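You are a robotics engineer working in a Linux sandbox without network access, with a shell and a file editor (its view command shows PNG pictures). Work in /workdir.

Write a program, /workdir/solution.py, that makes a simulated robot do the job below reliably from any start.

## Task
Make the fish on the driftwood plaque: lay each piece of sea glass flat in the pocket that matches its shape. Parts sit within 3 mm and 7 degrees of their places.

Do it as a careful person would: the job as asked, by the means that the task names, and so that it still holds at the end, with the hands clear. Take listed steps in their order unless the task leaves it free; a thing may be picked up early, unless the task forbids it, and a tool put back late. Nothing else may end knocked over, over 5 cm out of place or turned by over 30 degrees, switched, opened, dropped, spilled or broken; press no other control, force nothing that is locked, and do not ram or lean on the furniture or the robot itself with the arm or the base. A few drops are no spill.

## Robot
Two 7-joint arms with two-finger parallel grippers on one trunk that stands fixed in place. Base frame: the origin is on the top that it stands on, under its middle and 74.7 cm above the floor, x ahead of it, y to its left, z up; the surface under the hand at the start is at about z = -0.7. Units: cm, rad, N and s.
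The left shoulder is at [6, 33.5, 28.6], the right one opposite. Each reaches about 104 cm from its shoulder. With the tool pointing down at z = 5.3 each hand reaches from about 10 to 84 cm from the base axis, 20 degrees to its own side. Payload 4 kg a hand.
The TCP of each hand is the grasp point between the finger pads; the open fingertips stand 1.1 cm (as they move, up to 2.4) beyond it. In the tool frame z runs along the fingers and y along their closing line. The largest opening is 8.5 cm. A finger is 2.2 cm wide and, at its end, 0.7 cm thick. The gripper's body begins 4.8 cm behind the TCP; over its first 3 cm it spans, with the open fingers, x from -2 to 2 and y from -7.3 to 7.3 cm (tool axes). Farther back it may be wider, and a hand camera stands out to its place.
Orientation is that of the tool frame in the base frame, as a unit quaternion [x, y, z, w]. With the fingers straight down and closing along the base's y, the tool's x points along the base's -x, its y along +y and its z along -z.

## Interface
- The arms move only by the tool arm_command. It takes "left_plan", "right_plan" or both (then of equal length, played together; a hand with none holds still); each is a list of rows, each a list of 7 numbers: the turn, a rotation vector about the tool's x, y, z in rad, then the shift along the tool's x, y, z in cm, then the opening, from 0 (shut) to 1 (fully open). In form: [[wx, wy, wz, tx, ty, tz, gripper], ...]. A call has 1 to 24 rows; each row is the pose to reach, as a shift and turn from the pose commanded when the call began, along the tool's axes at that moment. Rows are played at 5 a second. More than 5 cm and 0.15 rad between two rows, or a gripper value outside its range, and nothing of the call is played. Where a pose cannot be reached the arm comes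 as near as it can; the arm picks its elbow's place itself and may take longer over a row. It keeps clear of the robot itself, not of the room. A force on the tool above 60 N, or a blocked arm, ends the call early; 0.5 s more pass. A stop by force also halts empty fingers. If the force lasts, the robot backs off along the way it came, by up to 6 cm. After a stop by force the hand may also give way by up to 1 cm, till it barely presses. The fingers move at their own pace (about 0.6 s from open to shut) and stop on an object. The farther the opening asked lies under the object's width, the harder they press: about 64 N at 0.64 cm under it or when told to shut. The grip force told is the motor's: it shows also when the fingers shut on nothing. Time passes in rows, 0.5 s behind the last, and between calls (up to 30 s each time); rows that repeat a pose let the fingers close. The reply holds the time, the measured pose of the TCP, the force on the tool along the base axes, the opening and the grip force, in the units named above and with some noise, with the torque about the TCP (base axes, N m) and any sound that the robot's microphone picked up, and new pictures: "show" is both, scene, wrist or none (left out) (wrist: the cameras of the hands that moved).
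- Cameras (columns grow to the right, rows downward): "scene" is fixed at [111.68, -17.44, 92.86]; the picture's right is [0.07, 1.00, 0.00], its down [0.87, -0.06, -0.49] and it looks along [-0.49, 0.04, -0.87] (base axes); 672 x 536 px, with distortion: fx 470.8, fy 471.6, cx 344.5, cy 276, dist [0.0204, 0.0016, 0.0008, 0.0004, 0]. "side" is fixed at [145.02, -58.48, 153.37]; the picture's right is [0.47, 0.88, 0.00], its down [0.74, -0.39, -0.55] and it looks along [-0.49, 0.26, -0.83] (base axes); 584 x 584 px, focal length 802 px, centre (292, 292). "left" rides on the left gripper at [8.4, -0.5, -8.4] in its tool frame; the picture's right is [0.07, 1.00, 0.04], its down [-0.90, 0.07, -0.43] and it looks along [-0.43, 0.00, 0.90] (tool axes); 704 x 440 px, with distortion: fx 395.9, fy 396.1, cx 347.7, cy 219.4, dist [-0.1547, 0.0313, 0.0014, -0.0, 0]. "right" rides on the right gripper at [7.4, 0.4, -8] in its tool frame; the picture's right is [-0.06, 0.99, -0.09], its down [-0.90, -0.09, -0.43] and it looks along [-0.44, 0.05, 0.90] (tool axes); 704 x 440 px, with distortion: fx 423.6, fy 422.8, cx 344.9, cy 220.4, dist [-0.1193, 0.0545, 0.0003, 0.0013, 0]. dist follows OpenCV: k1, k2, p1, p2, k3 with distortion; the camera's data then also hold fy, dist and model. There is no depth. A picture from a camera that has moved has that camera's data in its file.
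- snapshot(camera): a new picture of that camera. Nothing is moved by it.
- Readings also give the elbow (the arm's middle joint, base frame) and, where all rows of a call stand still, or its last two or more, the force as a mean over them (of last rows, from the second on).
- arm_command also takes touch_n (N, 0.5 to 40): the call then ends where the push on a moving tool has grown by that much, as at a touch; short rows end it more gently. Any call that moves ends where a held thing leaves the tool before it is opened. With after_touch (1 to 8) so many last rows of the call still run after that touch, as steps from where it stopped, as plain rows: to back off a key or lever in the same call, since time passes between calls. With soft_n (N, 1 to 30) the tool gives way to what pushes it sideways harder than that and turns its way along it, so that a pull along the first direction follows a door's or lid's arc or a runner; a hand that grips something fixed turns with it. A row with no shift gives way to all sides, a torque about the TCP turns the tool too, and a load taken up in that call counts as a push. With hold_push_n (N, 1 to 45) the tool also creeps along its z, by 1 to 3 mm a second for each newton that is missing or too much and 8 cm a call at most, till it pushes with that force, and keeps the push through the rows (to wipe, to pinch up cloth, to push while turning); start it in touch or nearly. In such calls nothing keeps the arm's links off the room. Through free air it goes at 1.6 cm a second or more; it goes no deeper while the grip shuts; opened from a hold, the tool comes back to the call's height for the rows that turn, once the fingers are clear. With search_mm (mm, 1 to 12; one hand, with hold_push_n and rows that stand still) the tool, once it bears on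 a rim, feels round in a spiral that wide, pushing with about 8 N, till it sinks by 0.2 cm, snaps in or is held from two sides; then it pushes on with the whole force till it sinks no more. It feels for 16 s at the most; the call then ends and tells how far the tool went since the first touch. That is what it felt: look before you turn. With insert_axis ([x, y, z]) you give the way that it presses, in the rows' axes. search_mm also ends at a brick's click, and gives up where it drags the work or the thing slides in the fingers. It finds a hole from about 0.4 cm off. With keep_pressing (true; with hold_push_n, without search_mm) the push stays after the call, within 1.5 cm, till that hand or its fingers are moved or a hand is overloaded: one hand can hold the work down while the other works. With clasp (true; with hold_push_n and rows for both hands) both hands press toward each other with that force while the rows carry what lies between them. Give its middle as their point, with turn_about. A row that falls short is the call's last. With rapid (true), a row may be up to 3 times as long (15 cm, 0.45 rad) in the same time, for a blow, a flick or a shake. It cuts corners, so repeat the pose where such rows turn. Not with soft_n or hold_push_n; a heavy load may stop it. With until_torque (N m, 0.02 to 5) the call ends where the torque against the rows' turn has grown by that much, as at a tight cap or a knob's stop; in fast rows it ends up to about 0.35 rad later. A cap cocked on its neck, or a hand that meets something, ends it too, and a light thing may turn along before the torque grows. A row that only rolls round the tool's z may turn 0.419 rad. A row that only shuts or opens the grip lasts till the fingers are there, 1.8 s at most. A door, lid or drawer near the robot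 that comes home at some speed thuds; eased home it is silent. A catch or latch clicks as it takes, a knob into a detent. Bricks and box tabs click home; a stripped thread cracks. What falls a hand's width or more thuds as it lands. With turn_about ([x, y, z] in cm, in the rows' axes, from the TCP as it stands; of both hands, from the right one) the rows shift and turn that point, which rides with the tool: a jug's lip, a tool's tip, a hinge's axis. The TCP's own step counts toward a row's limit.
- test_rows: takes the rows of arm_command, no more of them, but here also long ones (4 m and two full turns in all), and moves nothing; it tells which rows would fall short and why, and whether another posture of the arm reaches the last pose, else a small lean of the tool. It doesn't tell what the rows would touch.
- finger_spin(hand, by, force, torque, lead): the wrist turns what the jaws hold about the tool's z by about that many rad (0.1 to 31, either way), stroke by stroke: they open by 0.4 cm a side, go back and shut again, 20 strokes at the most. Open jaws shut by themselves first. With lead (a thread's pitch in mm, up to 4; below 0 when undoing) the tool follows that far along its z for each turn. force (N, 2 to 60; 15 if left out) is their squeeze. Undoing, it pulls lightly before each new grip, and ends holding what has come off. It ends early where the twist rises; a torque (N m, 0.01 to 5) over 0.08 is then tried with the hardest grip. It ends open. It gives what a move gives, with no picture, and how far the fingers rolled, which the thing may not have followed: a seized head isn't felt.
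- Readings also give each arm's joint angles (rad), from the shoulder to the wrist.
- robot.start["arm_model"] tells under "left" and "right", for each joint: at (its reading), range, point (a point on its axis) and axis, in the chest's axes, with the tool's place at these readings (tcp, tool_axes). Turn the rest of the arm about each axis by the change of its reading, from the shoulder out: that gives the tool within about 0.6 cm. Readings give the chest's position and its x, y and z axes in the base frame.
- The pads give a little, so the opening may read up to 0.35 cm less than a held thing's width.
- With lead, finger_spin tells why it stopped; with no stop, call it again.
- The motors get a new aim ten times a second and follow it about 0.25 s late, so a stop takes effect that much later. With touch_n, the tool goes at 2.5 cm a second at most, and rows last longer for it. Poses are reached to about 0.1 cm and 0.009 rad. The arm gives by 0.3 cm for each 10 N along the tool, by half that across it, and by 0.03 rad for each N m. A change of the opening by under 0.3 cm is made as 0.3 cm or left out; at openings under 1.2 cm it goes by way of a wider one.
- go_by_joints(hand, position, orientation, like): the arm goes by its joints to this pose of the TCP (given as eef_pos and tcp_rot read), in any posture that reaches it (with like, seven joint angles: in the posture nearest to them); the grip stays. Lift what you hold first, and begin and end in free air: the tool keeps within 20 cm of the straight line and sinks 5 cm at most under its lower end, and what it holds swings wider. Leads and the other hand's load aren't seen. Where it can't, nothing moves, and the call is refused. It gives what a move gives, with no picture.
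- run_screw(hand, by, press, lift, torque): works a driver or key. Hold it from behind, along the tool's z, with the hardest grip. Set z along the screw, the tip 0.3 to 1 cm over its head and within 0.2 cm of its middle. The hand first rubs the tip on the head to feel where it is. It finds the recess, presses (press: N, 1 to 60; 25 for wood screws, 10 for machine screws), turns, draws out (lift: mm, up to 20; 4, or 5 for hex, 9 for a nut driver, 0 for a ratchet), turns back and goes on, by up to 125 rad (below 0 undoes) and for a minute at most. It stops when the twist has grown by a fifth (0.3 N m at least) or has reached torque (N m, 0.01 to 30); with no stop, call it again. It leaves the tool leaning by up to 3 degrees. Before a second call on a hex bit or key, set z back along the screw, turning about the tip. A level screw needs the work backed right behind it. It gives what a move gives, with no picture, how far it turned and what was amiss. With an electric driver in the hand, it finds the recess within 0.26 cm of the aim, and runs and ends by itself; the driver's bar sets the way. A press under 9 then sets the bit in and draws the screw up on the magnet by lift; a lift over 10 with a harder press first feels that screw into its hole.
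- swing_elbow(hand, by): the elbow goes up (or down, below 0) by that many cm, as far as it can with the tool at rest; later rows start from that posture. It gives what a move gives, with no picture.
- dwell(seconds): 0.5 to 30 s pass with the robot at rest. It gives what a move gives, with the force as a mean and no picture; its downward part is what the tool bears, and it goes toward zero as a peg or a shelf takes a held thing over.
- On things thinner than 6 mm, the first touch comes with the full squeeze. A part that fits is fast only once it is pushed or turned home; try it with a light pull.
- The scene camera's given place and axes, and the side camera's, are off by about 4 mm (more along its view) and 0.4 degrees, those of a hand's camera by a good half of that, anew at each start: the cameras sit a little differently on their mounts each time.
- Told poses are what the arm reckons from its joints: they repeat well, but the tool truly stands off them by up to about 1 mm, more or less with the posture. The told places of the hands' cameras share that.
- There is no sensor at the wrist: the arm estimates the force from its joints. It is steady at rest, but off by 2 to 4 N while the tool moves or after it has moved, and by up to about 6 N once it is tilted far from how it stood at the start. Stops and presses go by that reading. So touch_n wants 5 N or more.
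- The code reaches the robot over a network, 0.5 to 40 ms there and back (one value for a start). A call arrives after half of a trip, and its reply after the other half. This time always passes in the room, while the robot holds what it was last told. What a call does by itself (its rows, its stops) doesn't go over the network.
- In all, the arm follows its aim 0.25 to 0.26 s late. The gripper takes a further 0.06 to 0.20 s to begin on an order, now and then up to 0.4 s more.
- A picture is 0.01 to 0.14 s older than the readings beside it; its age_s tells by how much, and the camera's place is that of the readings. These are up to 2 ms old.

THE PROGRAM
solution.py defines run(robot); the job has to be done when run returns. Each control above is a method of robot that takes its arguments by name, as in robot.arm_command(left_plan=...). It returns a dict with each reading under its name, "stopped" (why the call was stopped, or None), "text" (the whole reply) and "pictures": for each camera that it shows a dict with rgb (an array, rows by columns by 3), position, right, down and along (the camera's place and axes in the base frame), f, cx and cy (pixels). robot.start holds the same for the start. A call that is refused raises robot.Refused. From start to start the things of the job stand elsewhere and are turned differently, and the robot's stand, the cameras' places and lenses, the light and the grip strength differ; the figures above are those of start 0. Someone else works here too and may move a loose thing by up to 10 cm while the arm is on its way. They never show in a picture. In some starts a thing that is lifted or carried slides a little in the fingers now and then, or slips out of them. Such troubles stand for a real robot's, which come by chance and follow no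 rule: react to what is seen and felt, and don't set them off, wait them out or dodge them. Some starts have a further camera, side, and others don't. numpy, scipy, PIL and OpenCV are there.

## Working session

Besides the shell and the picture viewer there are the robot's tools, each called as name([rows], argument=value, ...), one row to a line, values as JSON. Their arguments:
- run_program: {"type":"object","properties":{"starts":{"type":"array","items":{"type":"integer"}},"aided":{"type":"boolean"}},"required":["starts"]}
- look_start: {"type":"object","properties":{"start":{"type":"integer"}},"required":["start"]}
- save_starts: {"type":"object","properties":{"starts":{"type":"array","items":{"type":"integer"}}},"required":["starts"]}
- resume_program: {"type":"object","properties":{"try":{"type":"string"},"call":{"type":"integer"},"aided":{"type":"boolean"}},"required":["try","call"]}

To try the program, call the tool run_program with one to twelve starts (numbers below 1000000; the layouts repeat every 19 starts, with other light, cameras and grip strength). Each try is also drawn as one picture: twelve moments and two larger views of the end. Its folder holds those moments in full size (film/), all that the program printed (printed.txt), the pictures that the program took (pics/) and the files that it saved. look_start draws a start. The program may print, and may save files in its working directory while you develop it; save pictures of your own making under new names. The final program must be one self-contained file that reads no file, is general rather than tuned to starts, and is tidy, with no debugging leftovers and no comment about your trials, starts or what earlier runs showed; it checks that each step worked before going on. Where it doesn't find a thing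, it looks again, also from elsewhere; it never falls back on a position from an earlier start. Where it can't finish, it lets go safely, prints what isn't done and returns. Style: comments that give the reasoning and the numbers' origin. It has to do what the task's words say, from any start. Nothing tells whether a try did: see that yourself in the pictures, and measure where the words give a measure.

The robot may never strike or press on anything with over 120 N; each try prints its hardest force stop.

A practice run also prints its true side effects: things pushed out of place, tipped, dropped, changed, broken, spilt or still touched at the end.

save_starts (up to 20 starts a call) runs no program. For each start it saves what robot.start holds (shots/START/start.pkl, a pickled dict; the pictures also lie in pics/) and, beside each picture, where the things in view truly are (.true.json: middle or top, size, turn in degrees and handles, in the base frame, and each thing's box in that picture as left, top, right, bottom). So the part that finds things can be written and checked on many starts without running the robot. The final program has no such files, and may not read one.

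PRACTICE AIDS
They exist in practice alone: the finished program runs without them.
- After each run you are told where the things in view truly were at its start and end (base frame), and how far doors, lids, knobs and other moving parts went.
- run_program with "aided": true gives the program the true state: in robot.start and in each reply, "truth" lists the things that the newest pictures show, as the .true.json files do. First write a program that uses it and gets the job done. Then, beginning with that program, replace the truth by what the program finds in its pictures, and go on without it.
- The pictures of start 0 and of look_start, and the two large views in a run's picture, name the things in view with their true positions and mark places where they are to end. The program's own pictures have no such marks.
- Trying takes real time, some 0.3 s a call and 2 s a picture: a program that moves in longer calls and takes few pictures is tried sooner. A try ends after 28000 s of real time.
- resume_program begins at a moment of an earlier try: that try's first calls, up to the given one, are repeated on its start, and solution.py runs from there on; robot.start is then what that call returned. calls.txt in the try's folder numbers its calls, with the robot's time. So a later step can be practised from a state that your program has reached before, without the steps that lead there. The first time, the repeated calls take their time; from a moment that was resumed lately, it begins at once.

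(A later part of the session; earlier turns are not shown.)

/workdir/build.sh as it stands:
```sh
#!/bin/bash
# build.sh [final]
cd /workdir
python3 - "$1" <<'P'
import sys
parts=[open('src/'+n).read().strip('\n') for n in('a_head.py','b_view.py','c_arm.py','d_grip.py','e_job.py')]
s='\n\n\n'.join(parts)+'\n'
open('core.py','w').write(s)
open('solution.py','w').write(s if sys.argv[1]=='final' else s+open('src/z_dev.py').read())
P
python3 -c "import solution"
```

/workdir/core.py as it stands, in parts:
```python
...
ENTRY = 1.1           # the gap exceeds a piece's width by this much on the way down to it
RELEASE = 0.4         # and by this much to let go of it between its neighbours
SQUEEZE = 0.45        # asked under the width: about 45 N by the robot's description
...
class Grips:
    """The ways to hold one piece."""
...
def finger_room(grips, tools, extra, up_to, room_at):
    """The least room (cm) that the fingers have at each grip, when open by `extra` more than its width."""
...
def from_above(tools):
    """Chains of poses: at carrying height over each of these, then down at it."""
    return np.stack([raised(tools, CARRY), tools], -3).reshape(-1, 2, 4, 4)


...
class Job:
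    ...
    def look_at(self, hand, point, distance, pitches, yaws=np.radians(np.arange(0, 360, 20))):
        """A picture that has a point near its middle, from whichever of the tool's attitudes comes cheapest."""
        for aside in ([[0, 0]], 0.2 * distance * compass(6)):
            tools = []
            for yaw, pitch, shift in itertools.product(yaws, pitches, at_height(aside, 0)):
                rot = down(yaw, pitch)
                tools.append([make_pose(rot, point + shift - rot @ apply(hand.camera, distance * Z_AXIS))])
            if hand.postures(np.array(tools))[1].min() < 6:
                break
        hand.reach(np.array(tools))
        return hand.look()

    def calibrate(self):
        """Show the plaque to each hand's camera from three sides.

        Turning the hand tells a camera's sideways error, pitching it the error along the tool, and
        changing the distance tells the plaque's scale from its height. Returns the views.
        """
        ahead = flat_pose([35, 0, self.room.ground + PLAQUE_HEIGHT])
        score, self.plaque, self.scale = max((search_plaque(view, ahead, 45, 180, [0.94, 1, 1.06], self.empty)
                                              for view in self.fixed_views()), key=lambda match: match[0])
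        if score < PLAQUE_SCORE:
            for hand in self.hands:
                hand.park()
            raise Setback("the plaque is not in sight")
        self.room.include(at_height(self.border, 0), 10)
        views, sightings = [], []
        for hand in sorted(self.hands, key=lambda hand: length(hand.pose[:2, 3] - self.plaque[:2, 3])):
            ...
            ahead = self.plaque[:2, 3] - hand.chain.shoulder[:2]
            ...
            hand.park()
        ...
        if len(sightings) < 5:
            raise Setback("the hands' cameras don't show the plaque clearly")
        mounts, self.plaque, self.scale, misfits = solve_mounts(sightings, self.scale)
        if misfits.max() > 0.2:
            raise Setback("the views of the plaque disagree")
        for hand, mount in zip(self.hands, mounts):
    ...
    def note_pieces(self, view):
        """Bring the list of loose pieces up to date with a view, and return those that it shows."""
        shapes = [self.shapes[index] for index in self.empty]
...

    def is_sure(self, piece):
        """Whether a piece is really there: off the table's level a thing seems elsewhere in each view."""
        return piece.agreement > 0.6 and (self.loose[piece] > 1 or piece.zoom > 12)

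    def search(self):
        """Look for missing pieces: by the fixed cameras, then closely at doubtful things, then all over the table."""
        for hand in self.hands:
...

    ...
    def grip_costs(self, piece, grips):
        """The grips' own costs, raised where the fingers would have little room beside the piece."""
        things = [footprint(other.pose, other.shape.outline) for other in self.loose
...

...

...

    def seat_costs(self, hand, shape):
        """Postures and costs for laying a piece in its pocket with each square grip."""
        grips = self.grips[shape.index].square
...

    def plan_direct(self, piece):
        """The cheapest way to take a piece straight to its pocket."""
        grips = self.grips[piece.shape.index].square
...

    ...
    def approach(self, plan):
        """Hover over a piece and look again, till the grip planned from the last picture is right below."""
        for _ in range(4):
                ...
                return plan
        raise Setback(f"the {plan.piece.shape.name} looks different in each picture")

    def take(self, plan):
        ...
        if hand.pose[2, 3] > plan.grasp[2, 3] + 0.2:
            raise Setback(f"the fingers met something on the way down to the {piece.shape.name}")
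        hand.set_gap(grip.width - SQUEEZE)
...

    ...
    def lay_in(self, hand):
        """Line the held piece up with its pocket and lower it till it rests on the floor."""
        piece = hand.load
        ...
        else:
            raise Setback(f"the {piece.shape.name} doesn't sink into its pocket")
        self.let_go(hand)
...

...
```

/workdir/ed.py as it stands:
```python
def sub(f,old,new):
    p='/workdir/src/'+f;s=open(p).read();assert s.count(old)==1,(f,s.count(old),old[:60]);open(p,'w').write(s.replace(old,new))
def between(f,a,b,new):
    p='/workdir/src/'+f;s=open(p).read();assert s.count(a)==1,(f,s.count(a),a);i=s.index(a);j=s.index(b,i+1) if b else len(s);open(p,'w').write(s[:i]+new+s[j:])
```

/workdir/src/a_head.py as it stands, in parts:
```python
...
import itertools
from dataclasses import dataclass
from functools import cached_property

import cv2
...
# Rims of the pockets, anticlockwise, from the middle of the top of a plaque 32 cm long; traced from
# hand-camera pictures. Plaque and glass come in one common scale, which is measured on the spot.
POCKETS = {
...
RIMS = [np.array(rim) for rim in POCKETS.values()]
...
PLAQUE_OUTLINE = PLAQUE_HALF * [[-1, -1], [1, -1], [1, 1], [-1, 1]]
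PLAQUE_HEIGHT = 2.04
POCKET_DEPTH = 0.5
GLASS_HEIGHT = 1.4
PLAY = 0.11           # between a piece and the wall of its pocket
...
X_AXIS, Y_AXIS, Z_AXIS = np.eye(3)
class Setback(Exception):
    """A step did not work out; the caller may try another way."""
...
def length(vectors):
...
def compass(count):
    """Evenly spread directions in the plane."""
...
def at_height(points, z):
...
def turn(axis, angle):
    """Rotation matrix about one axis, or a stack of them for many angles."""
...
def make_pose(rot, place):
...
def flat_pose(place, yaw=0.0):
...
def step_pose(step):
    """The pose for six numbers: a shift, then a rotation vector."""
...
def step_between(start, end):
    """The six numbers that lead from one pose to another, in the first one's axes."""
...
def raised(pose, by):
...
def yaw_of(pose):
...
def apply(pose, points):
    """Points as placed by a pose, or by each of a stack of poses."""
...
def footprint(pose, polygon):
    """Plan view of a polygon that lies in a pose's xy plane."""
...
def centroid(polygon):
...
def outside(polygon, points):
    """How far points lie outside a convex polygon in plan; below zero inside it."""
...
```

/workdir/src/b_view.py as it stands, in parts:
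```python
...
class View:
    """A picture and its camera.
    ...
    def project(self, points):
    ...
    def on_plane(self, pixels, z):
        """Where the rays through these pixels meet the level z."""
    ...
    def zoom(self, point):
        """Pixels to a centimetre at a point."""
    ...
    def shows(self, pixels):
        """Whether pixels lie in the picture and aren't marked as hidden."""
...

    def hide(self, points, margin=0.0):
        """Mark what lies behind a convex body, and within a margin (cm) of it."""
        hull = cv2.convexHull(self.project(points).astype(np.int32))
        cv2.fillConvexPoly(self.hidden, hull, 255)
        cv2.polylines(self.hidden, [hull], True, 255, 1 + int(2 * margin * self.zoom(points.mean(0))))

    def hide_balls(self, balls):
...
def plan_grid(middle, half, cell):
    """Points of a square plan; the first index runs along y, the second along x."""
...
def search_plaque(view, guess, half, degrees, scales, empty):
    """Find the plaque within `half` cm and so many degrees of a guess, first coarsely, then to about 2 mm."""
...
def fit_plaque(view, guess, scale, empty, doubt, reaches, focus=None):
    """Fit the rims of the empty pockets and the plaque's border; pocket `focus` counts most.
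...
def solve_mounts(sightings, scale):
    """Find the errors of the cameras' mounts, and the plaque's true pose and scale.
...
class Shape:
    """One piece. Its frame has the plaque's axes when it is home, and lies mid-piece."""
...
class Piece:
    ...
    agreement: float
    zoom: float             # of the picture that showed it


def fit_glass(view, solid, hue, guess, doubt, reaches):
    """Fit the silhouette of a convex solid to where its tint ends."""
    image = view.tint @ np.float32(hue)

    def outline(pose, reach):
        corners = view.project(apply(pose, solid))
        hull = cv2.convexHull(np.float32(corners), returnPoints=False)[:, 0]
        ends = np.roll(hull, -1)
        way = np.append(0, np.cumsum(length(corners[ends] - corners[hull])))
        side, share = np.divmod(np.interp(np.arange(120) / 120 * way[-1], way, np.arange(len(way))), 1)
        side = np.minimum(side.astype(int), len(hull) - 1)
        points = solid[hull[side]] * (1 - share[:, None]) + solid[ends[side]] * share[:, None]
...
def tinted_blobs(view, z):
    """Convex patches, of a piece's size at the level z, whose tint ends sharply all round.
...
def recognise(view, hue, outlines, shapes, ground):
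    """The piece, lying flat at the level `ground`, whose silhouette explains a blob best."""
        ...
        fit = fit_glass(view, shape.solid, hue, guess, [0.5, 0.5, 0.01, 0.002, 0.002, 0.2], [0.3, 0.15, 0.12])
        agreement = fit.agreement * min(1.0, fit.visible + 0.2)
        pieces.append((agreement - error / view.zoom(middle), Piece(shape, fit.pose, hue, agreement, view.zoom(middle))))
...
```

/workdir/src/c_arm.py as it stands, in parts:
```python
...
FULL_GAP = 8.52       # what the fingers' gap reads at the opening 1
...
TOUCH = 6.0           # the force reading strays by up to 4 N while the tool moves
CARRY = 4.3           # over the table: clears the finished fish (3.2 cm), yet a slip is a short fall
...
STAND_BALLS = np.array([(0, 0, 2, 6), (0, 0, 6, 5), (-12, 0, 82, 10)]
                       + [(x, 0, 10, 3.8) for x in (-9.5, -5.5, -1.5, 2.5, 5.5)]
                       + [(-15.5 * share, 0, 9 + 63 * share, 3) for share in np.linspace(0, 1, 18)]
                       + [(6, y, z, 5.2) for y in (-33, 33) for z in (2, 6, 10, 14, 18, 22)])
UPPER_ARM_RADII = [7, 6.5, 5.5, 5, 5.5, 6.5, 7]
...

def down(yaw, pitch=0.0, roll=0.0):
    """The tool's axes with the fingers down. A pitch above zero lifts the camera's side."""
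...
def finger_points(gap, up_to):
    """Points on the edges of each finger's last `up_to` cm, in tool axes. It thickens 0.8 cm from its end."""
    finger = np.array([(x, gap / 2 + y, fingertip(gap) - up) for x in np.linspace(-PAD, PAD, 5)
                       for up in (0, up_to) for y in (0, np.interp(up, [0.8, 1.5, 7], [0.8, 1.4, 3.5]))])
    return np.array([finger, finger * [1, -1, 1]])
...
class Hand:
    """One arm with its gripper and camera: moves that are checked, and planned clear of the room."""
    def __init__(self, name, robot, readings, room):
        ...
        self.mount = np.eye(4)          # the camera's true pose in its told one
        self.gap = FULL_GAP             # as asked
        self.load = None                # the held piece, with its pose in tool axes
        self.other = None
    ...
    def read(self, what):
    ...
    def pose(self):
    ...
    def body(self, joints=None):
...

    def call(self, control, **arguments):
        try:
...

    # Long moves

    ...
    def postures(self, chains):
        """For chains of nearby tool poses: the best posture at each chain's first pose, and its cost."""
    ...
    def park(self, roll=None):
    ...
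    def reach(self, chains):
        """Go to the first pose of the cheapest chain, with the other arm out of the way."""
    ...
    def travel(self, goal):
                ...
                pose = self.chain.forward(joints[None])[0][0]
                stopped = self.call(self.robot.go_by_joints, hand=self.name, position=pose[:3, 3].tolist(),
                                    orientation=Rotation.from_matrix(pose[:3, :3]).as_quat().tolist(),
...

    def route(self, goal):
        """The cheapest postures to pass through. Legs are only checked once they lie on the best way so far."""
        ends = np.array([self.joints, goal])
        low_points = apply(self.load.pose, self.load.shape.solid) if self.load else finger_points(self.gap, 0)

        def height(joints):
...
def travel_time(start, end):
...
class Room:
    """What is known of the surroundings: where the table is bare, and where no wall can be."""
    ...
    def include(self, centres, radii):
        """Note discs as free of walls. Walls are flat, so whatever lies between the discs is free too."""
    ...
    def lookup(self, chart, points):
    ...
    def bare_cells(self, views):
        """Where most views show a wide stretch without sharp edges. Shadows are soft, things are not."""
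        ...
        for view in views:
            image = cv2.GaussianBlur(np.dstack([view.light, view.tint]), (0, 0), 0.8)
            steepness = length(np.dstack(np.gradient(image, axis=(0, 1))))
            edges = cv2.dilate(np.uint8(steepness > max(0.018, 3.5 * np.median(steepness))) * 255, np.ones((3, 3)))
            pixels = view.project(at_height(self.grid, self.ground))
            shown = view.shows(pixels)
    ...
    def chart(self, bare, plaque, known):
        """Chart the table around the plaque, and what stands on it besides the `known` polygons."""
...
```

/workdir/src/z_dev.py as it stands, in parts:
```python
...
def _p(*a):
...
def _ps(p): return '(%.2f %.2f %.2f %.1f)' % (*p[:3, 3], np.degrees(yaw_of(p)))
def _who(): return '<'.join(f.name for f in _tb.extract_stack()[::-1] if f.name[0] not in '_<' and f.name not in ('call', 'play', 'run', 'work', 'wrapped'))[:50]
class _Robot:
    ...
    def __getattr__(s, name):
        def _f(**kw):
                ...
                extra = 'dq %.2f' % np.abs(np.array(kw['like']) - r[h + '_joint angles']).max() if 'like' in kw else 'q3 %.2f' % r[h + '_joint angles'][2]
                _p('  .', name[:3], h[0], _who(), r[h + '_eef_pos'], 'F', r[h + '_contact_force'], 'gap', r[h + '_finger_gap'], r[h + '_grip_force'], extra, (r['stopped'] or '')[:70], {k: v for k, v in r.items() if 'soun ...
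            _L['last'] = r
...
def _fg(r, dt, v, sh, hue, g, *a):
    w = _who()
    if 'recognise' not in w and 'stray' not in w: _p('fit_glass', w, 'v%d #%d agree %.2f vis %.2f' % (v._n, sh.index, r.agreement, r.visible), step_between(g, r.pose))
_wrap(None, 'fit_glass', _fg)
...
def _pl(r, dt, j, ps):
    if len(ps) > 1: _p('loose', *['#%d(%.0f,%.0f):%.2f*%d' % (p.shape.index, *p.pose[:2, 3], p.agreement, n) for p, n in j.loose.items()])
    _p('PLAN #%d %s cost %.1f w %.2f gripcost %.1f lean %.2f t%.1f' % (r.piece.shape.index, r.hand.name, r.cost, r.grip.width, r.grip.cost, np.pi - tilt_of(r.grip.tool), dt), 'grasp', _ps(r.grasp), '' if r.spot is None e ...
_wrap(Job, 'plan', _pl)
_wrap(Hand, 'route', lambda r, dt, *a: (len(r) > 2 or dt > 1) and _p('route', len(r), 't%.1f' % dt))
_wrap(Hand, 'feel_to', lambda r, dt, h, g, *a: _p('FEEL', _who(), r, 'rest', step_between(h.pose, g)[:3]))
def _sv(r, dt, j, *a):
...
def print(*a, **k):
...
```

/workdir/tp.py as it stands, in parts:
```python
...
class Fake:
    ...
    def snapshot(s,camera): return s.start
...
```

View /workdir/v/a.png

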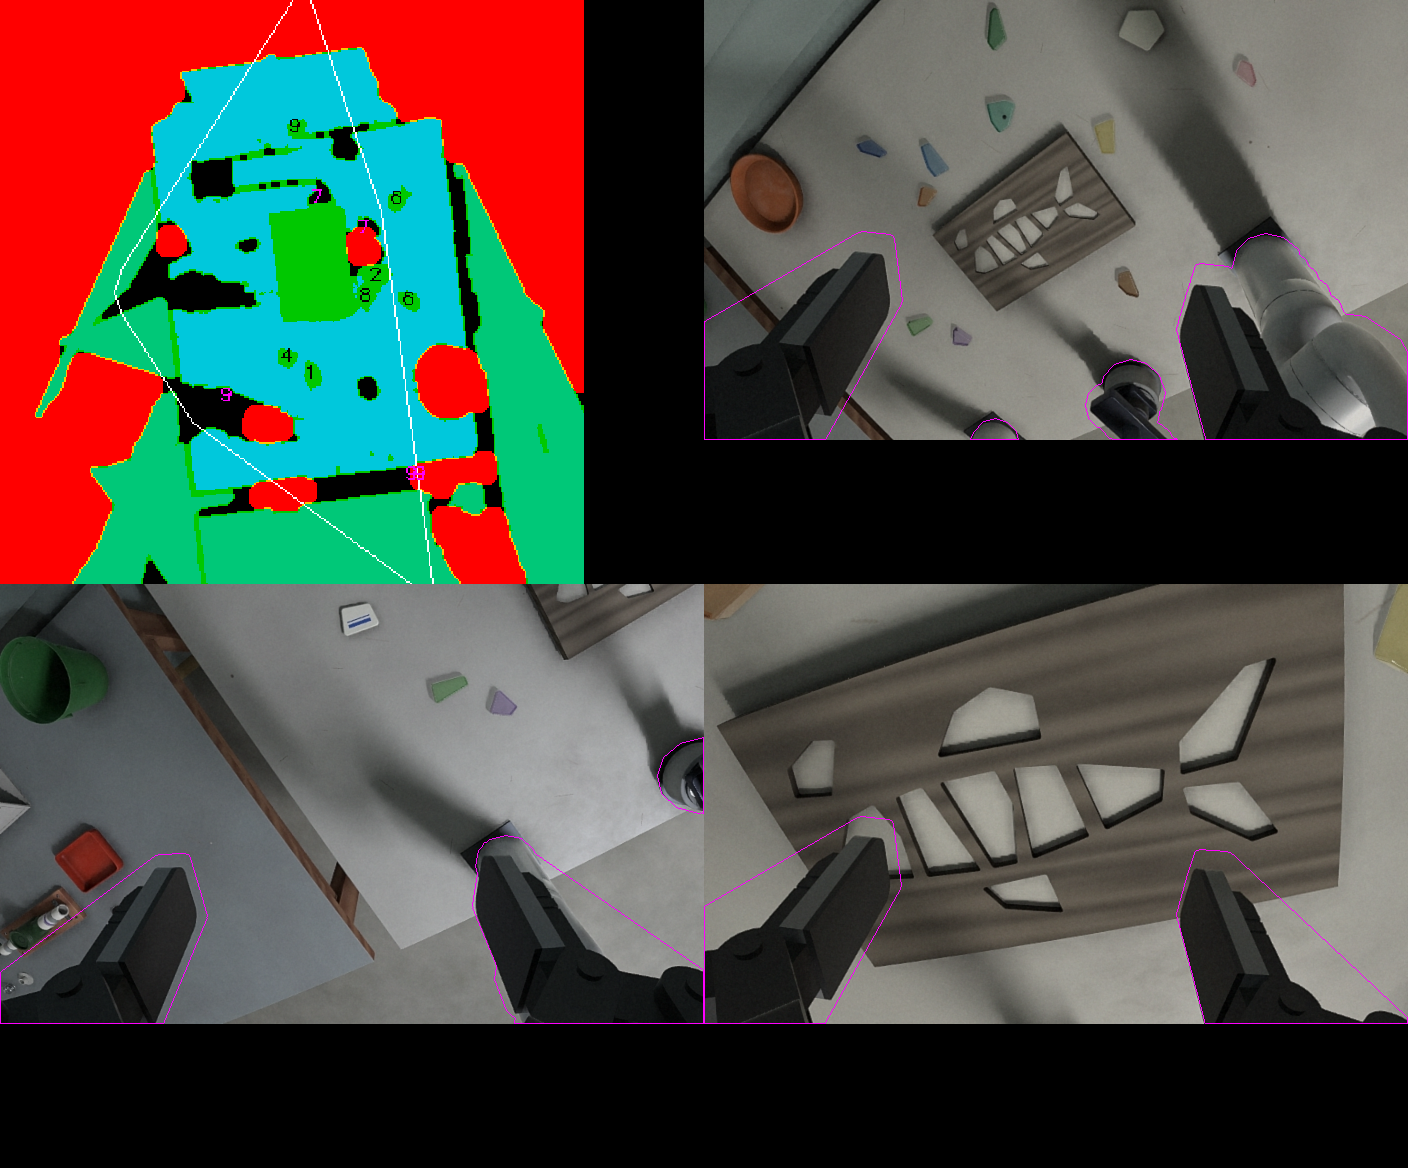

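```bash
cd /workdir && python3 - <<'E'
from ed import *
f='c_arm.py'
sub(f,'''        self.gap = FULL_GAP             # as asked
''','''        self.aim = self.pose            # as commanded; rows are reckoned from it
        self.gap = FULL_GAP             # as commanded
''')
between(f,'    def call(self','    # Long moves','''    def call(self, control, aim, **arguments):
        """Run a control that should bring the tool to `aim`. If it ends early, the arm aims at where it got."""
        try:
            reply = control(**arguments)
        except self.robot.Refused as refusal:
            raise Setback(f"the {self.name} arm refused: {refusal}") from refusal
        self.readings.update(reply)
        arrived = not reply["stopped"] and length(self.pose[:3, 3] - aim[:3, 3]) < 0.6
        self.aim = aim if arrived else self.pose
        if self.load and not self.squeezes:
            raise Setback(f"the {self.load.shape.name} slipped out of the fingers")
        return arrived

    # Short, straight moves

    def play(self, steps, **options):
        rows = [[*map(float, step[3:]), *map(float, step[:3]), float(self.gap / FULL_GAP)] for step in steps]
        options[f"{self.name}_plan"] = rows
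        return self.call(self.robot.arm_command, self.aim @ step_pose(steps[-1]), **options)

    def steps_to(self, goals, pace):
        """Rows through some poses, `pace` cm apart if the 24 rows of a call allow it."""
        steps = [np.zeros(6)]
        for goal in goals:
            step = step_between(self.aim, goal)
            change = step - steps[-1]
            count = min(int(max(length(change[:3]) / pace, length(change[3:]) / 0.1)) + 1, 24 // len(goals))
            steps += list(np.linspace(steps[-1], step, count + 1)[1:])
        return steps[1:]

    def move(self, *goals):
        if not self.play(self.steps_to(goals, 1.2)):
            raise Setback(f"the {self.name} hand fell short: {self.readings['stopped']}")

    def feel_to(self, goal, pace):
        """Go till something is touched. A stop lags by 0.25 s, which adds up to 4 N for each mm a row."""
        self.play(self.steps_to([goal], pace), touch_n=TOUCH)

    def set_gap(self, gap):
        self.gap = min(gap, FULL_GAP)
        self.play(np.zeros((3, 6)))

    def look(self):
        """A picture at rest, with the robot marked as hidden. Empty fingers open, out of the way."""
        if not self.load:
            self.gap = FULL_GAP
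        self.play(np.zeros((2, 6)), show="wrist")
        view = View(self.readings["pictures"][self.name], self.mount)
        hide_robot(view, [self.other.body(), self.body()[:len(UPPER_ARM_RADII)]])
        for finger in finger_points(self.read("finger_gap"), 7.0):
            view.hide(apply(self.pose, finger), 0.1)
        return view

''')
between(f,'                stopped = self.call(self.robot.go_by','    def route(','''                if not self.call(self.robot.go_by_joints, pose, hand=self.name, position=pose[:3, 3].tolist(),
                                 orientation=Rotation.from_matrix(pose[:3, :3]).as_quat().tolist(),
                                 like=joints.tolist()):
                    raise Setback(f"the {self.name} arm fell short: {self.readings['stopped']}")

''')
sub(f,'''def down(yaw''','''def hide_robot(view, arms):
    """Mark the stand, the 11 cm plates under the arms and the arms' balls as hidden."""
    view.hide_balls(np.vstack([STAND_BALLS, *arms]))
    for y in (-33, 33):
        view.hide(at_height([6, y] + 7.8 * compass(8)[1::2], 0))


def down(yaw''')
sub(f,'[0.8, 1.4, 3.5]','[0.8, 1.4, 4.5]')
sub(f,'''            image = cv2.GaussianBlur(np.dstack([view.light, view.tint]), (0, 0), 0.8)
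            steepness = length(np.dstack(np.gradient(image, axis=(0, 1))))
            edges = cv2.dilate(np.uint8(steepness > max(0.018, 3.5 * np.median(steepness))) * 255, np.ones((3, 3)))
''','''            image = np.dstack([view.light, view.tint])
            detail = cv2.GaussianBlur(image, (0, 0), 0.8) - cv2.GaussianBlur(image, (0, 0), 3)
            sharpness = length(np.dstack(np.gradient(detail, axis=(0, 1))))
            # 0.012 is a sharp step of 7 % in brightness; the median tells the picture's grain.
            edges = cv2.dilate(np.uint8(sharpness > max(0.012, 3.5 * np.median(sharpness))) * 255, np.ones((3, 3)))
''')
f='b_view.py'
sub(f,'''    def hide(self, points, margin=0.0):
        """Mark what lies behind a convex body, and within a margin (cm) of it."""
''','''    def hide(self, points, margin=0.0):
        """Mark what lies behind a convex body, and within a margin (cm) of it."""
        points = points[(points - self.pose[:3, 3]) @ self.pose[:3, 2] > 0]
        if not len(points):
            return
''')
sub(f,'''    zoom: float             # of the picture that showed it
''','''    zoom: float             # of the picture that showed it

    @property
    def place(self):
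        return self.pose[:3, 3]

    @property
    def solid(self):
        return apply(self.pose, self.shape.solid)

    @property
    def outline(self):
        return footprint(self.pose, self.shape.outline)
''')
sub(f,'agreement = fit.agreement * min(1.0, fit.visible + 0.2)','agreement = fit.agreement * min(1.0, fit.visible + 0.1)')
sub('c_arm.py','apply(self.load.pose, self.load.shape.solid) if','self.load.solid if')
E
cat > src/e_job.py <<'E'
# ---------------------------------------------------------------------------------------------
# The job
# ---------------------------------------------------------------------------------------------

# A hand camera looks 26 degrees off the tool's axis, so at this pitch it looks straight down.
CAMERA_DOWN = 0.45
ANY_PITCH = (-0.5, -0.15, 0.15, CAMERA_DOWN, 0.8)
ANY_YAW = np.radians(np.arange(0, 360, 20))
# From the seat: up to carrying height and aside, so that the camera sees the pocket past the piece.
BESIDE_POCKET = flat_pose([-4.3, 0, -2.9])
RELAY_COST = 45       # laying a piece down and taking it again lasts about so many seconds
CLOSE = 12            # pixels to a centimetre from which no piece is overlooked or mistaken
TRIES = 8             # for each piece


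@dataclass
class Plan:
    cost: float
    hand: Hand
    piece: Piece
    grip: Grip
    direct: bool            # straight to the pocket, or to a free spot to be gripped anew

    @property
    def grasp(self):
        return self.piece.pose @ self.grip.tool


def cheapest(plans):
    return min(plans, key=lambda plan: plan.cost)


def from_above(tools):
    """Chains of poses: at carrying height over each of these, then down at it."""
    return np.stack([raised(tools, CARRY), tools], -3).reshape(-1, 2, 4, 4)


def from_beside(seats):
    return np.stack([seats @ BESIDE_POCKET, seats], -3).reshape(-1, 2, 4, 4)


class Job:
    def __init__(self, robot):
        self.robot, self.room = robot, Room()
        readings = dict(robot.start)
        self.hands = [Hand(name, robot, readings, self.room) for name in ("left", "right")]
        for hand, other in zip(self.hands, self.hands[::-1]):
            hand.other = other
        for balls in [STAND_BALLS] + [hand.body() for hand in self.hands]:
            self.room.include(balls[:, :3], balls[:, 3])
        self.fixed_cameras = [name for name in robot.start["pictures"] if name not in ("left", "right")]
        self.plaque = self.scale = self.bare = None
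        self.shapes, self.grips = [], []
        self.loose = {}         # piece: how many views have shown it there
        self.placed = {}        # pocket's number: piece
        self.tries = [0] * len(RIMS)

    @property
    def empty(self):
        return [index for index in range(len(RIMS)) if index not in self.placed]

    @property
    def border(self):
        return footprint(self.plaque, PLAQUE_OUTLINE * self.scale)

    def seated(self):
        """The placed pieces, where the plaque now puts them."""
        return [replace(piece, pose=self.plaque @ piece.shape.home) for piece in self.placed.values()]

    # Looking

    def fixed_views(self):
        views = [View(self.robot.snapshot(camera=name)["pictures"][name]) for name in self.fixed_cameras]
        for view in views:
            hide_robot(view, [hand.body() for hand in self.hands])
            self.room.include(view.pose[:3, 3], 0)
        return views

    def handiest(self, point):
        """The hand whose shoulder is nearest to 45 cm from a point, the middle of its upright reach."""
        return min(self.hands, key=lambda hand: abs(length(point[:2] - hand.chain.shoulder[:2]) - 45) + 8 * hand.parked)

    def look_at(self, hand, point, distance, pitches=ANY_PITCH, yaws=ANY_YAW):
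        """A picture that has a point near its middle, from whichever of the tool's attitudes comes cheapest."""
        for aside in ([[0, 0]], 0.2 * distance * compass(6)):
            tools = []
            for yaw, pitch, shift in itertools.product(yaws, pitches, at_height(aside, 0)):
                rot = down(yaw, pitch)
                tools.append([make_pose(rot, point + shift - rot @ apply(hand.camera, distance * Z_AXIS))])
            if hand.postures(np.array(tools))[1].min() < 6:
                break
        hand.reach(np.array(tools))
        return hand.look()

    def calibrate(self):
        """Show the plaque to each hand's camera from three sides.

        Turning the hand tells a camera's sideways error, pitching it the error along the tool, and
        changing the distance tells the plaque's scale from its height. Returns the views.
        """
        ahead = flat_pose([35, 0, self.room.ground + PLAQUE_HEIGHT])
        score, self.plaque, self.scale = max((search_plaque(view, ahead, 45, 180, SCALES, self.empty)
                                              for view in self.fixed_views()), key=lambda match: match[0])
        if score < PLAQUE_SCORE:
            for hand in self.hands:
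                hand.park()
            raise Setback("the plaque is not in sight")
        self.room.include(at_height(self.border, 0), 10)
        views, sightings = [], []
        for hand in sorted(self.hands, key=lambda hand: length(hand.pose[:2, 3] - self.plaque[:2, 3])):
            # Begin with the camera on the shoulder's side, from where the wrist can turn on by half a turn.
            ahead = self.plaque[:2, 3] - hand.chain.shoulder[:2]
            for yaw, pitch, distance in ((0, CAMERA_DOWN, 34), (-np.pi / 2, 0, 22), (-np.pi, 0.3, 24)):
                yaws = np.arctan2(ahead[1], ahead[0]) - yaw + np.linspace(-0.4, 0.4, 5)
                view = self.look_at(hand, self.plaque[:3, 3], distance, [pitch], yaws)
                _, guess, seeming = search_plaque(view, self.plaque, 12, 30, SCALES, self.empty)
                # A plaque of another scale looks the same from a distance in proportion.
                guess[:3, 3] += (guess[:3, 3] - view.pose[:3, 3]) * (self.scale / seeming - 1)
                fit = fit_plaque(view, guess, self.scale, self.empty, [1, 1, 1, 0.03, 0.03, 0.05], [0.6, 0.4, 0.2, 0.1])
                views.append((hand, view))
                if fit.agreement > 0.6:
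                    sightings.append((self.hands.index(hand), view.told, np.linalg.inv(view.pose) @ fit.pose))
            hand.park()
            views.append((hand, hand.look()))
        if len(sightings) < 5:
            raise Setback("the hands' cameras don't show the plaque clearly")
        mounts, self.plaque, self.scale, misfits = solve_mounts(sightings, self.scale)
        if misfits.max() > 0.2:
            raise Setback("the views of the plaque disagree")
        for hand, mount in zip(self.hands, mounts):
            hand.mount = mount
        for hand, view in views:
            view.pose = view.told @ hand.mount
        self.room.ground = self.plaque[2, 3] - PLAQUE_HEIGHT * self.scale
        self.shapes = [Shape(index, self.scale) for index in range(len(RIMS))]
        self.grips = [Grips(shape) for shape in self.shapes]
        return [view for _, view in views]

    def survey(self, views):
        self.bare = self.room.bare_cells(views)
        for view in sorted(views, key=lambda view: view.zoom(self.plaque[:3, 3])):
            self.note_pieces(view)

    def note_pieces(self, view):
        """Bring the list of loose pieces up to date with a view, and return those that it shows."""
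        shapes = [self.shapes[index] for index in self.empty]
        level = self.room.ground + GLASS_HEIGHT * self.scale / 2
        seen = []
        for hue, outlines in tinted_blobs(view, level):
            if 0 < outside(self.border, view.on_plane(centroid(outlines[0]), level)[0]) < 70:
                seen.append(recognise(view, hue, outlines, shapes, self.room.ground))
        seen = [piece for piece in seen if piece.agreement > (0.7 if piece.zoom > CLOSE else 0.5)]

        def worth(piece):
            return piece.zoom * piece.agreement ** 4 * (piece.shape in shapes)

        for old in list(self.loose):
            in_view = view.shows(view.project(apply(old.pose, old.shape.solid * 1.4))).all()
            if in_view and all(length(piece.place - old.place) > 2.5 for piece in seen):
                self.loose[old] -= 1
                if self.loose[old] < 0 or view.zoom(old.place) > CLOSE:
                    del self.loose[old]
        for piece in sorted(seen, key=worth):
            same = [old for old in self.loose if length(piece.place - old.place) < 2.5]
            best = piece if piece.zoom > CLOSE else max([piece] + same, key=worth)
            self.loose[best] = min(1 + sum([self.loose.pop(old) for old in same]), 3)
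        self.room.chart(self.bare, self.border, [piece.outline for piece in self.loose if self.is_sure(piece)])
        return [piece for piece in seen if piece in self.loose]

    def is_sure(self, piece):
        """Whether a piece is really there: off the table's level a thing seems elsewhere in each view."""
        return piece.agreement > 0.6 and (self.loose[piece] > 1 or piece.zoom > CLOSE)

    def wanted(self):
        return [piece for piece in self.loose if self.is_sure(piece) and piece.shape.index in self.empty
                and self.tries[piece.shape.index] < TRIES and self.room.lookup(self.room.to_table, piece.place) < 8]

    def search(self):
        """Look for missing pieces: by the fixed cameras, then closely at doubtful things, then all over the table."""
        for hand in self.hands:
            hand.park()
        for view in self.fixed_views() + [hand.look() for hand in self.hands]:
            self.note_pieces(view)
        doubtful = sorted(self.loose, key=lambda piece: -piece.agreement)
        around = at_height(self.plaque[:2, 3] + np.vstack([25 * compass(6), 50 * compass(10)]), self.room.ground)
        for point in [piece.place for piece in doubtful] + list(around):
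            if self.wanted():
                return
            if self.room.lookup(self.room.to_table, point) < 5:
                try:
                    self.note_pieces(self.look_at(self.handiest(point), point, 30))
                except Setback as setback:
                    print(setback)

    # Planning

    def grip_costs(self, piece, grips):
        """The grips' own costs, raised where the fingers would have little room beside the piece."""
        things = [other.outline for other in self.loose
                  if other is not piece and self.is_sure(other) and length(other.place - piece.place) < 12]

        def room_at(points):
            unknown = self.room.lookup(self.room.to_clutter, points)
            return np.min([outside(polygon, points) for polygon in things + [self.border]] + [unknown.clip(0.3)], 0)

        room = finger_room(grips, piece.pose @ [grip.tool for grip in grips], ENTRY, 1.6, room_at)
        return [grip.cost for grip in grips] + 100 * np.maximum(0.5 - room, 0)

    def seat_costs(self, hand, shape):
        """Postures and costs for laying a piece in its pocket with each square grip."""
        grips = self.grips[shape.index].square
        seats = self.plaque @ shape.home @ [grip.tool for grip in grips]
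        joints, cost = hand.postures(from_beside(seats))
        for neighbour in self.seated():
            cost[finger_room(grips, seats, RELEASE, 0.8, partial(outside, neighbour.outline)) < 0.25] = np.inf
        return joints, cost

    def plan_direct(self, piece):
        """The cheapest way to take a piece straight to its pocket."""
        grips = self.grips[piece.shape.index].square
        plans = []
        for hand in self.hands:
            there, take_cost = hand.postures(from_above(piece.pose @ [grip.tool for grip in grips]))
            home, seat_cost = self.seat_costs(hand, piece.shape)
            cost = (self.grip_costs(piece, grips) + take_cost + seat_cost + 5 * (not hand.other.parked)
                    + travel_time(hand.joints, there) + travel_time(there, home))
            plans.append(Plan(cost.min(), hand, piece, grips[cost.argmin()], True))
        return cheapest(plans)

    def plan_relay(self, piece):
        """The cheapest way to take a piece from where it lies, to be laid on a free spot."""
        grips = self.grips[piece.shape.index].rough
        own_costs = self.grip_costs(piece, grips)
        plans = []
        for hand in self.hands:
            there, cost = hand.postures(from_above(piece.pose @ [grip.tool for grip in grips]))
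            cost += RELAY_COST + own_costs + 5 * (not hand.other.parked) + travel_time(hand.joints, there)
            plans.append(Plan(cost.min(), hand, piece, grips[cost.argmin()], False))
        return cheapest(plans)

    def plan(self, pieces):
        plan = cheapest(map(self.plan_direct, pieces))
        if plan.cost > RELAY_COST:
            plan = cheapest([plan, *map(self.plan_relay, pieces)])
        if not np.isfinite(plan.cost):
            self.tries[plan.piece.shape.index] += 2
            del self.loose[plan.piece]
            raise Setback(f"no hand can take the {plan.piece.shape.name} where it seems to lie")
        return plan

    def free_spot(self, hand):
        """The tool's pose for laying the held piece on bare table, from where it can go straight to its pocket."""
        shape, points = hand.load.shape, self.room.grid[::8, ::8].reshape(-1, 2)
        room = np.min([self.room.lookup(self.room.to_clutter, points), outside(self.border, points)]
                      + [length(points - piece.place[:2]) - 3.5 for piece in self.loose], 0)
        # 7 cm of room hold half a piece and an open finger, with 2 cm to spare.
        cost = (20 * np.maximum(7 - room, 0) + 20 * self.room.lookup(self.room.to_table, points)
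                + 0.3 * length(points - self.plaque[:2, 3]) + 0.15 * length(points - hand.pose[:2, 3]))
        chosen = np.repeat(np.argsort(cost)[:30], 12)
        spots = np.array([flat_pose(at_height(points[at], self.room.ground + shape.height / 2), number * np.pi / 6)
                          for number, at in enumerate(chosen)])
        tools = spots[:, None] @ [grip.tool for grip in self.grips[shape.index].square]
        onward = [taker.postures(from_above(tools))[1].reshape(tools.shape[:2]) + self.seat_costs(taker, shape)[1]
                  for taker in self.hands]
        goals = spots @ np.linalg.inv(hand.load.pose)
        joints, laying = hand.postures(from_above(goals))
        return goals[np.argmin(cost[chosen] + laying + travel_time(hand.joints, joints)
                               + 2 * np.min(onward, (0, 2)).clip(0, RELAY_COST))]

    # Handling

    def approach(self, plan):
        """Hover over a piece and look again, till the grip planned from the last picture is right below."""
        for _ in range(4):
            hand, expected = plan.hand, plan.piece
            hand.reach(from_above(plan.grasp))
            seen = self.note_pieces(hand.look())
            seen = [piece for piece in seen if piece.shape is expected.shape or length(piece.place - expected.place) < 3]
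            if not seen:
                plan.grip.cost += 5
                self.loose.pop(expected, None)
                raise Setback(f"the {expected.shape.name} is not where it was seen")
            plan = self.plan([min(seen, key=lambda piece: length(piece.place - expected.place))])
            off = step_between(hand.pose, raised(plan.grasp, CARRY))
            if plan.hand is hand and length(off[:3]) < 2.5 and length(off[3:]) < 0.3:
                return plan
        raise Setback(f"the {plan.piece.shape.name} looks different in each picture")

    def take(self, plan):
        hand, piece, grip = plan.hand, plan.piece, plan.grip
        grip.cost += 10         # should the piece have to be taken again, another grip comes first
        hand.gap = grip.width + ENTRY
        hand.move(raised(plan.grasp, CARRY - 1), raised(plan.grasp, 2.0))
        hand.feel_to(plan.grasp, 0.3)
        if hand.pose[2, 3] > plan.grasp[2, 3] + 0.2:
            raise Setback(f"the fingers met something on the way down to the {piece.shape.name}")
        hand.set_gap(grip.width - SQUEEZE)
        if not hand.squeezes or abs(hand.read("finger_gap") - grip.width) > 0.4:
            raise Setback(f"the fingers didn't close on the {piece.shape.name} as planned")
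        hand.load = replace(piece, pose=np.linalg.inv(hand.pose) @ piece.pose)
        hand.load.pose[1, 3] = np.linalg.inv(grip.tool)[1, 3]       # the pads centre what they hold
        del self.loose[piece]
        self.bare |= outside(piece.outline, self.room.grid) < 2
        hand.move(raised(hand.aim, CARRY))

    def measure_load(self, hand, view):
        """Fit the held piece to a picture. One picture can't tell a slide down from one along the pads,
        so a piece that is over 2 mm from where it was gripped has to be gripped anew."""
        load = hand.load
        pads = make_pose(down(0), [0, 0, load.place[2]])
        solid = apply(np.linalg.inv(pads), load.solid)
        view.hidden[:] = 0      # the camera sits between the fingers' planes, so they never hide the piece
        fit = fit_glass(view, solid, load.hue, hand.pose @ pads, [0.3, 0.015, 0.01, 0.002, 0.004, 0.01], [0.4, 0.2, 0.1])
        shift = step_between(hand.pose @ pads, fit.pose)
        if fit.agreement < 0.5 or length(shift[:3]) > 0.2:
            raise Setback(f"the {load.shape.name} has shifted in the fingers")
        load.pose = pads @ step_pose(shift / 2) @ np.linalg.inv(pads) @ load.pose      # both are about as good

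    def let_go(self, hand):
        """Open the fingers a little and lift them clear."""
        if hand.pose[2, 3] > hand.aim[2, 3] + 0.08:     # the arm is sprung, and would drive the fingers down
            hand.move(raised(hand.aim, hand.pose[2, 3] - hand.aim[2, 3]))
        hand.load = None
        hand.set_gap(hand.read("finger_gap") + RELEASE)
        hand.move(raised(hand.aim, 1.0), raised(hand.aim, CARRY))

    def set_down(self, hand):
        """Lay the held piece on a free spot of the table, and look at it there."""
        goal = self.free_spot(hand)
        hand.reach(from_above(goal))
        hand.feel_to(raised(goal, -0.4), 0.25)
        self.let_go(hand)
        self.note_pieces(hand.look())

    def find_pocket(self, hand):
        """Hold the piece beside its pocket, and measure both in one picture. Returns the plaque's pose."""
        shape = hand.load.shape
        for lost in (False, True, True, True):
            hand.reach(from_beside(self.plaque @ shape.home @ np.linalg.inv(hand.load.pose)))
            view = hand.look()
            view.hide(apply(hand.pose, hand.load.solid), 0.3)
            for neighbour in self.seated():
                view.hide(neighbour.solid, 0.15)
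            guess = search_plaque(view, self.plaque, 3, 10, [self.scale], self.empty)[1] if lost else self.plaque
            fit = fit_plaque(view, guess, self.scale, self.empty, [0.3, 0.3, 0.05, 0.002, 0.002, 0.02],
                             [0.6, 0.4] * lost + [0.3, 0.15, 0.08], shape.index)
            if fit.agreement > 0.7:
                self.plaque = flat_pose([*fit.pose[:2, 3], self.plaque[2, 3]], yaw_of(fit.pose))
                self.measure_load(hand, view)
                return fit.pose
            self.plaque = max((search_plaque(view, self.plaque, 15, 45, [self.scale], self.empty)
                               for view in self.fixed_views()), key=lambda match: match[0])[1]
        raise Setback(f"the pocket of the {shape.name} can't be made out")

    def lay_in(self, hand):
        """Line the held piece up with its pocket and lower it till it rests on the floor."""
        piece = hand.load
        self.measure_load(hand, hand.look())
        seat = self.find_pocket(hand) @ piece.shape.home @ np.linalg.inv(piece.pose)
        over_rim = POCKET_DEPTH * self.scale + 0.25
        # Where the pocket may truly be; each landing on the rim rules out the places around it.
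        shifts = at_height(plan_grid([0, 0], 0.4, 0.04).reshape(-1, 2), 0)
        belief = np.exp(-(length(shifts) / 0.15) ** 2)
        way_in = [raised(seat, 2.4)]
        for _ in range(8):
            aim = flat_pose(shifts[belief.argmax()]) @ seat
            hand.move(*way_in, raised(aim, over_rim))
            hand.feel_to(raised(aim, -0.3), 0.15)
            reached = hand.pose[:3, 3] - seat[:3, 3]
            if reached[2] < 0.15:
                break
            belief *= 1 - np.exp(-(length(shifts[:, :2] - reached[:2]) / PLAY) ** 4)
            way_in = [raised(hand.aim, over_rim - reached[2])]
        else:
            raise Setback(f"the {piece.shape.name} doesn't sink into its pocket")
        self.let_go(hand)
        if not self.lies_home(hand.look(), piece):
            raise Setback(f"the {piece.shape.name} doesn't lie in its pocket")
        self.placed[piece.shape.index] = piece

    def lies_home(self, view, piece):
        home = self.plaque @ piece.shape.home
        fit = fit_glass(view, piece.shape.solid, piece.hue, home, [0.3, 0.3, 0.01, 0.002, 0.002, 0.1], [0.3, 0.15, 0.1])
        off = step_between(home, fit.pose)
        return fit.agreement > 0.4 and length(off[:3]) < 0.3 and length(off[3:]) < np.radians(7)

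    def recover(self, hand):
        """Get a hand free and clear after a setback, and look around the place."""
        if hand.load and hand.squeezes:
            hand.move(raised(hand.aim, max(self.room.ground + CARRY - apply(hand.pose, hand.load.solid)[:, 2].min(), 0)))
            self.set_down(hand)
            return
        below = at_height(hand.pose[:2, 3], self.room.ground)
        self.let_go(hand)
        self.note_pieces(hand.look())
        self.note_pieces(self.look_at(hand, below, 30))

    def work(self):
        self.survey(self.calibrate() + self.fixed_views())
        while any(self.tries[index] < TRIES for index in self.empty):
            try:
                if not self.wanted():
                    self.search()
                if not self.wanted():
                    break
                self.room.include([piece.place for piece in self.wanted()], 8)
                plan = self.plan(self.wanted())
                self.tries[plan.piece.shape.index] += 1
                plan = self.approach(plan)
                self.take(plan)
                if plan.direct:
                    self.lay_in(plan.hand)
                else:
                    self.set_down(plan.hand)
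            except Setback as setback:
                print(setback)
                for hand in self.hands:
                    if not hand.parked:
                        self.recover(hand)
        self.look_at(self.handiest(self.plaque[:3, 3]), self.plaque[:3, 3], 30, [CAMERA_DOWN])
        for hand in self.hands:
            hand.park()
        print("empty", self.empty)


PLAQUE_SCORE = 0.2
SCALES = (0.94, 1, 1.06)


def run(robot):
    Job(robot).work()
E
python3 - <<'E'
from ed import *
sub('a_head.py','import dataclass\n','import dataclass, replace\n')
sub('a_head.py','import cached_property\n','import cached_property, partial\n')
sub('z_dev.py',"'' if r.spot is None else 'RELAY ' + _ps(r.spot)","'' if r.direct else 'RELAY'")
sub('z_dev.py',"'v%d #%d agree %.2f vis %.2f' % (v._n, sh.index, r.agreement, r.visible)","'v%d agree %.2f vis %.2f' % (v._n, r.agreement, r.visible)")
sub('z_dev.py',"_p('FEEL', _who(), r,","_p('FEEL', _who(), bool(h.readings['stopped']),")
E
./build.sh
```

```text
(no output)
```

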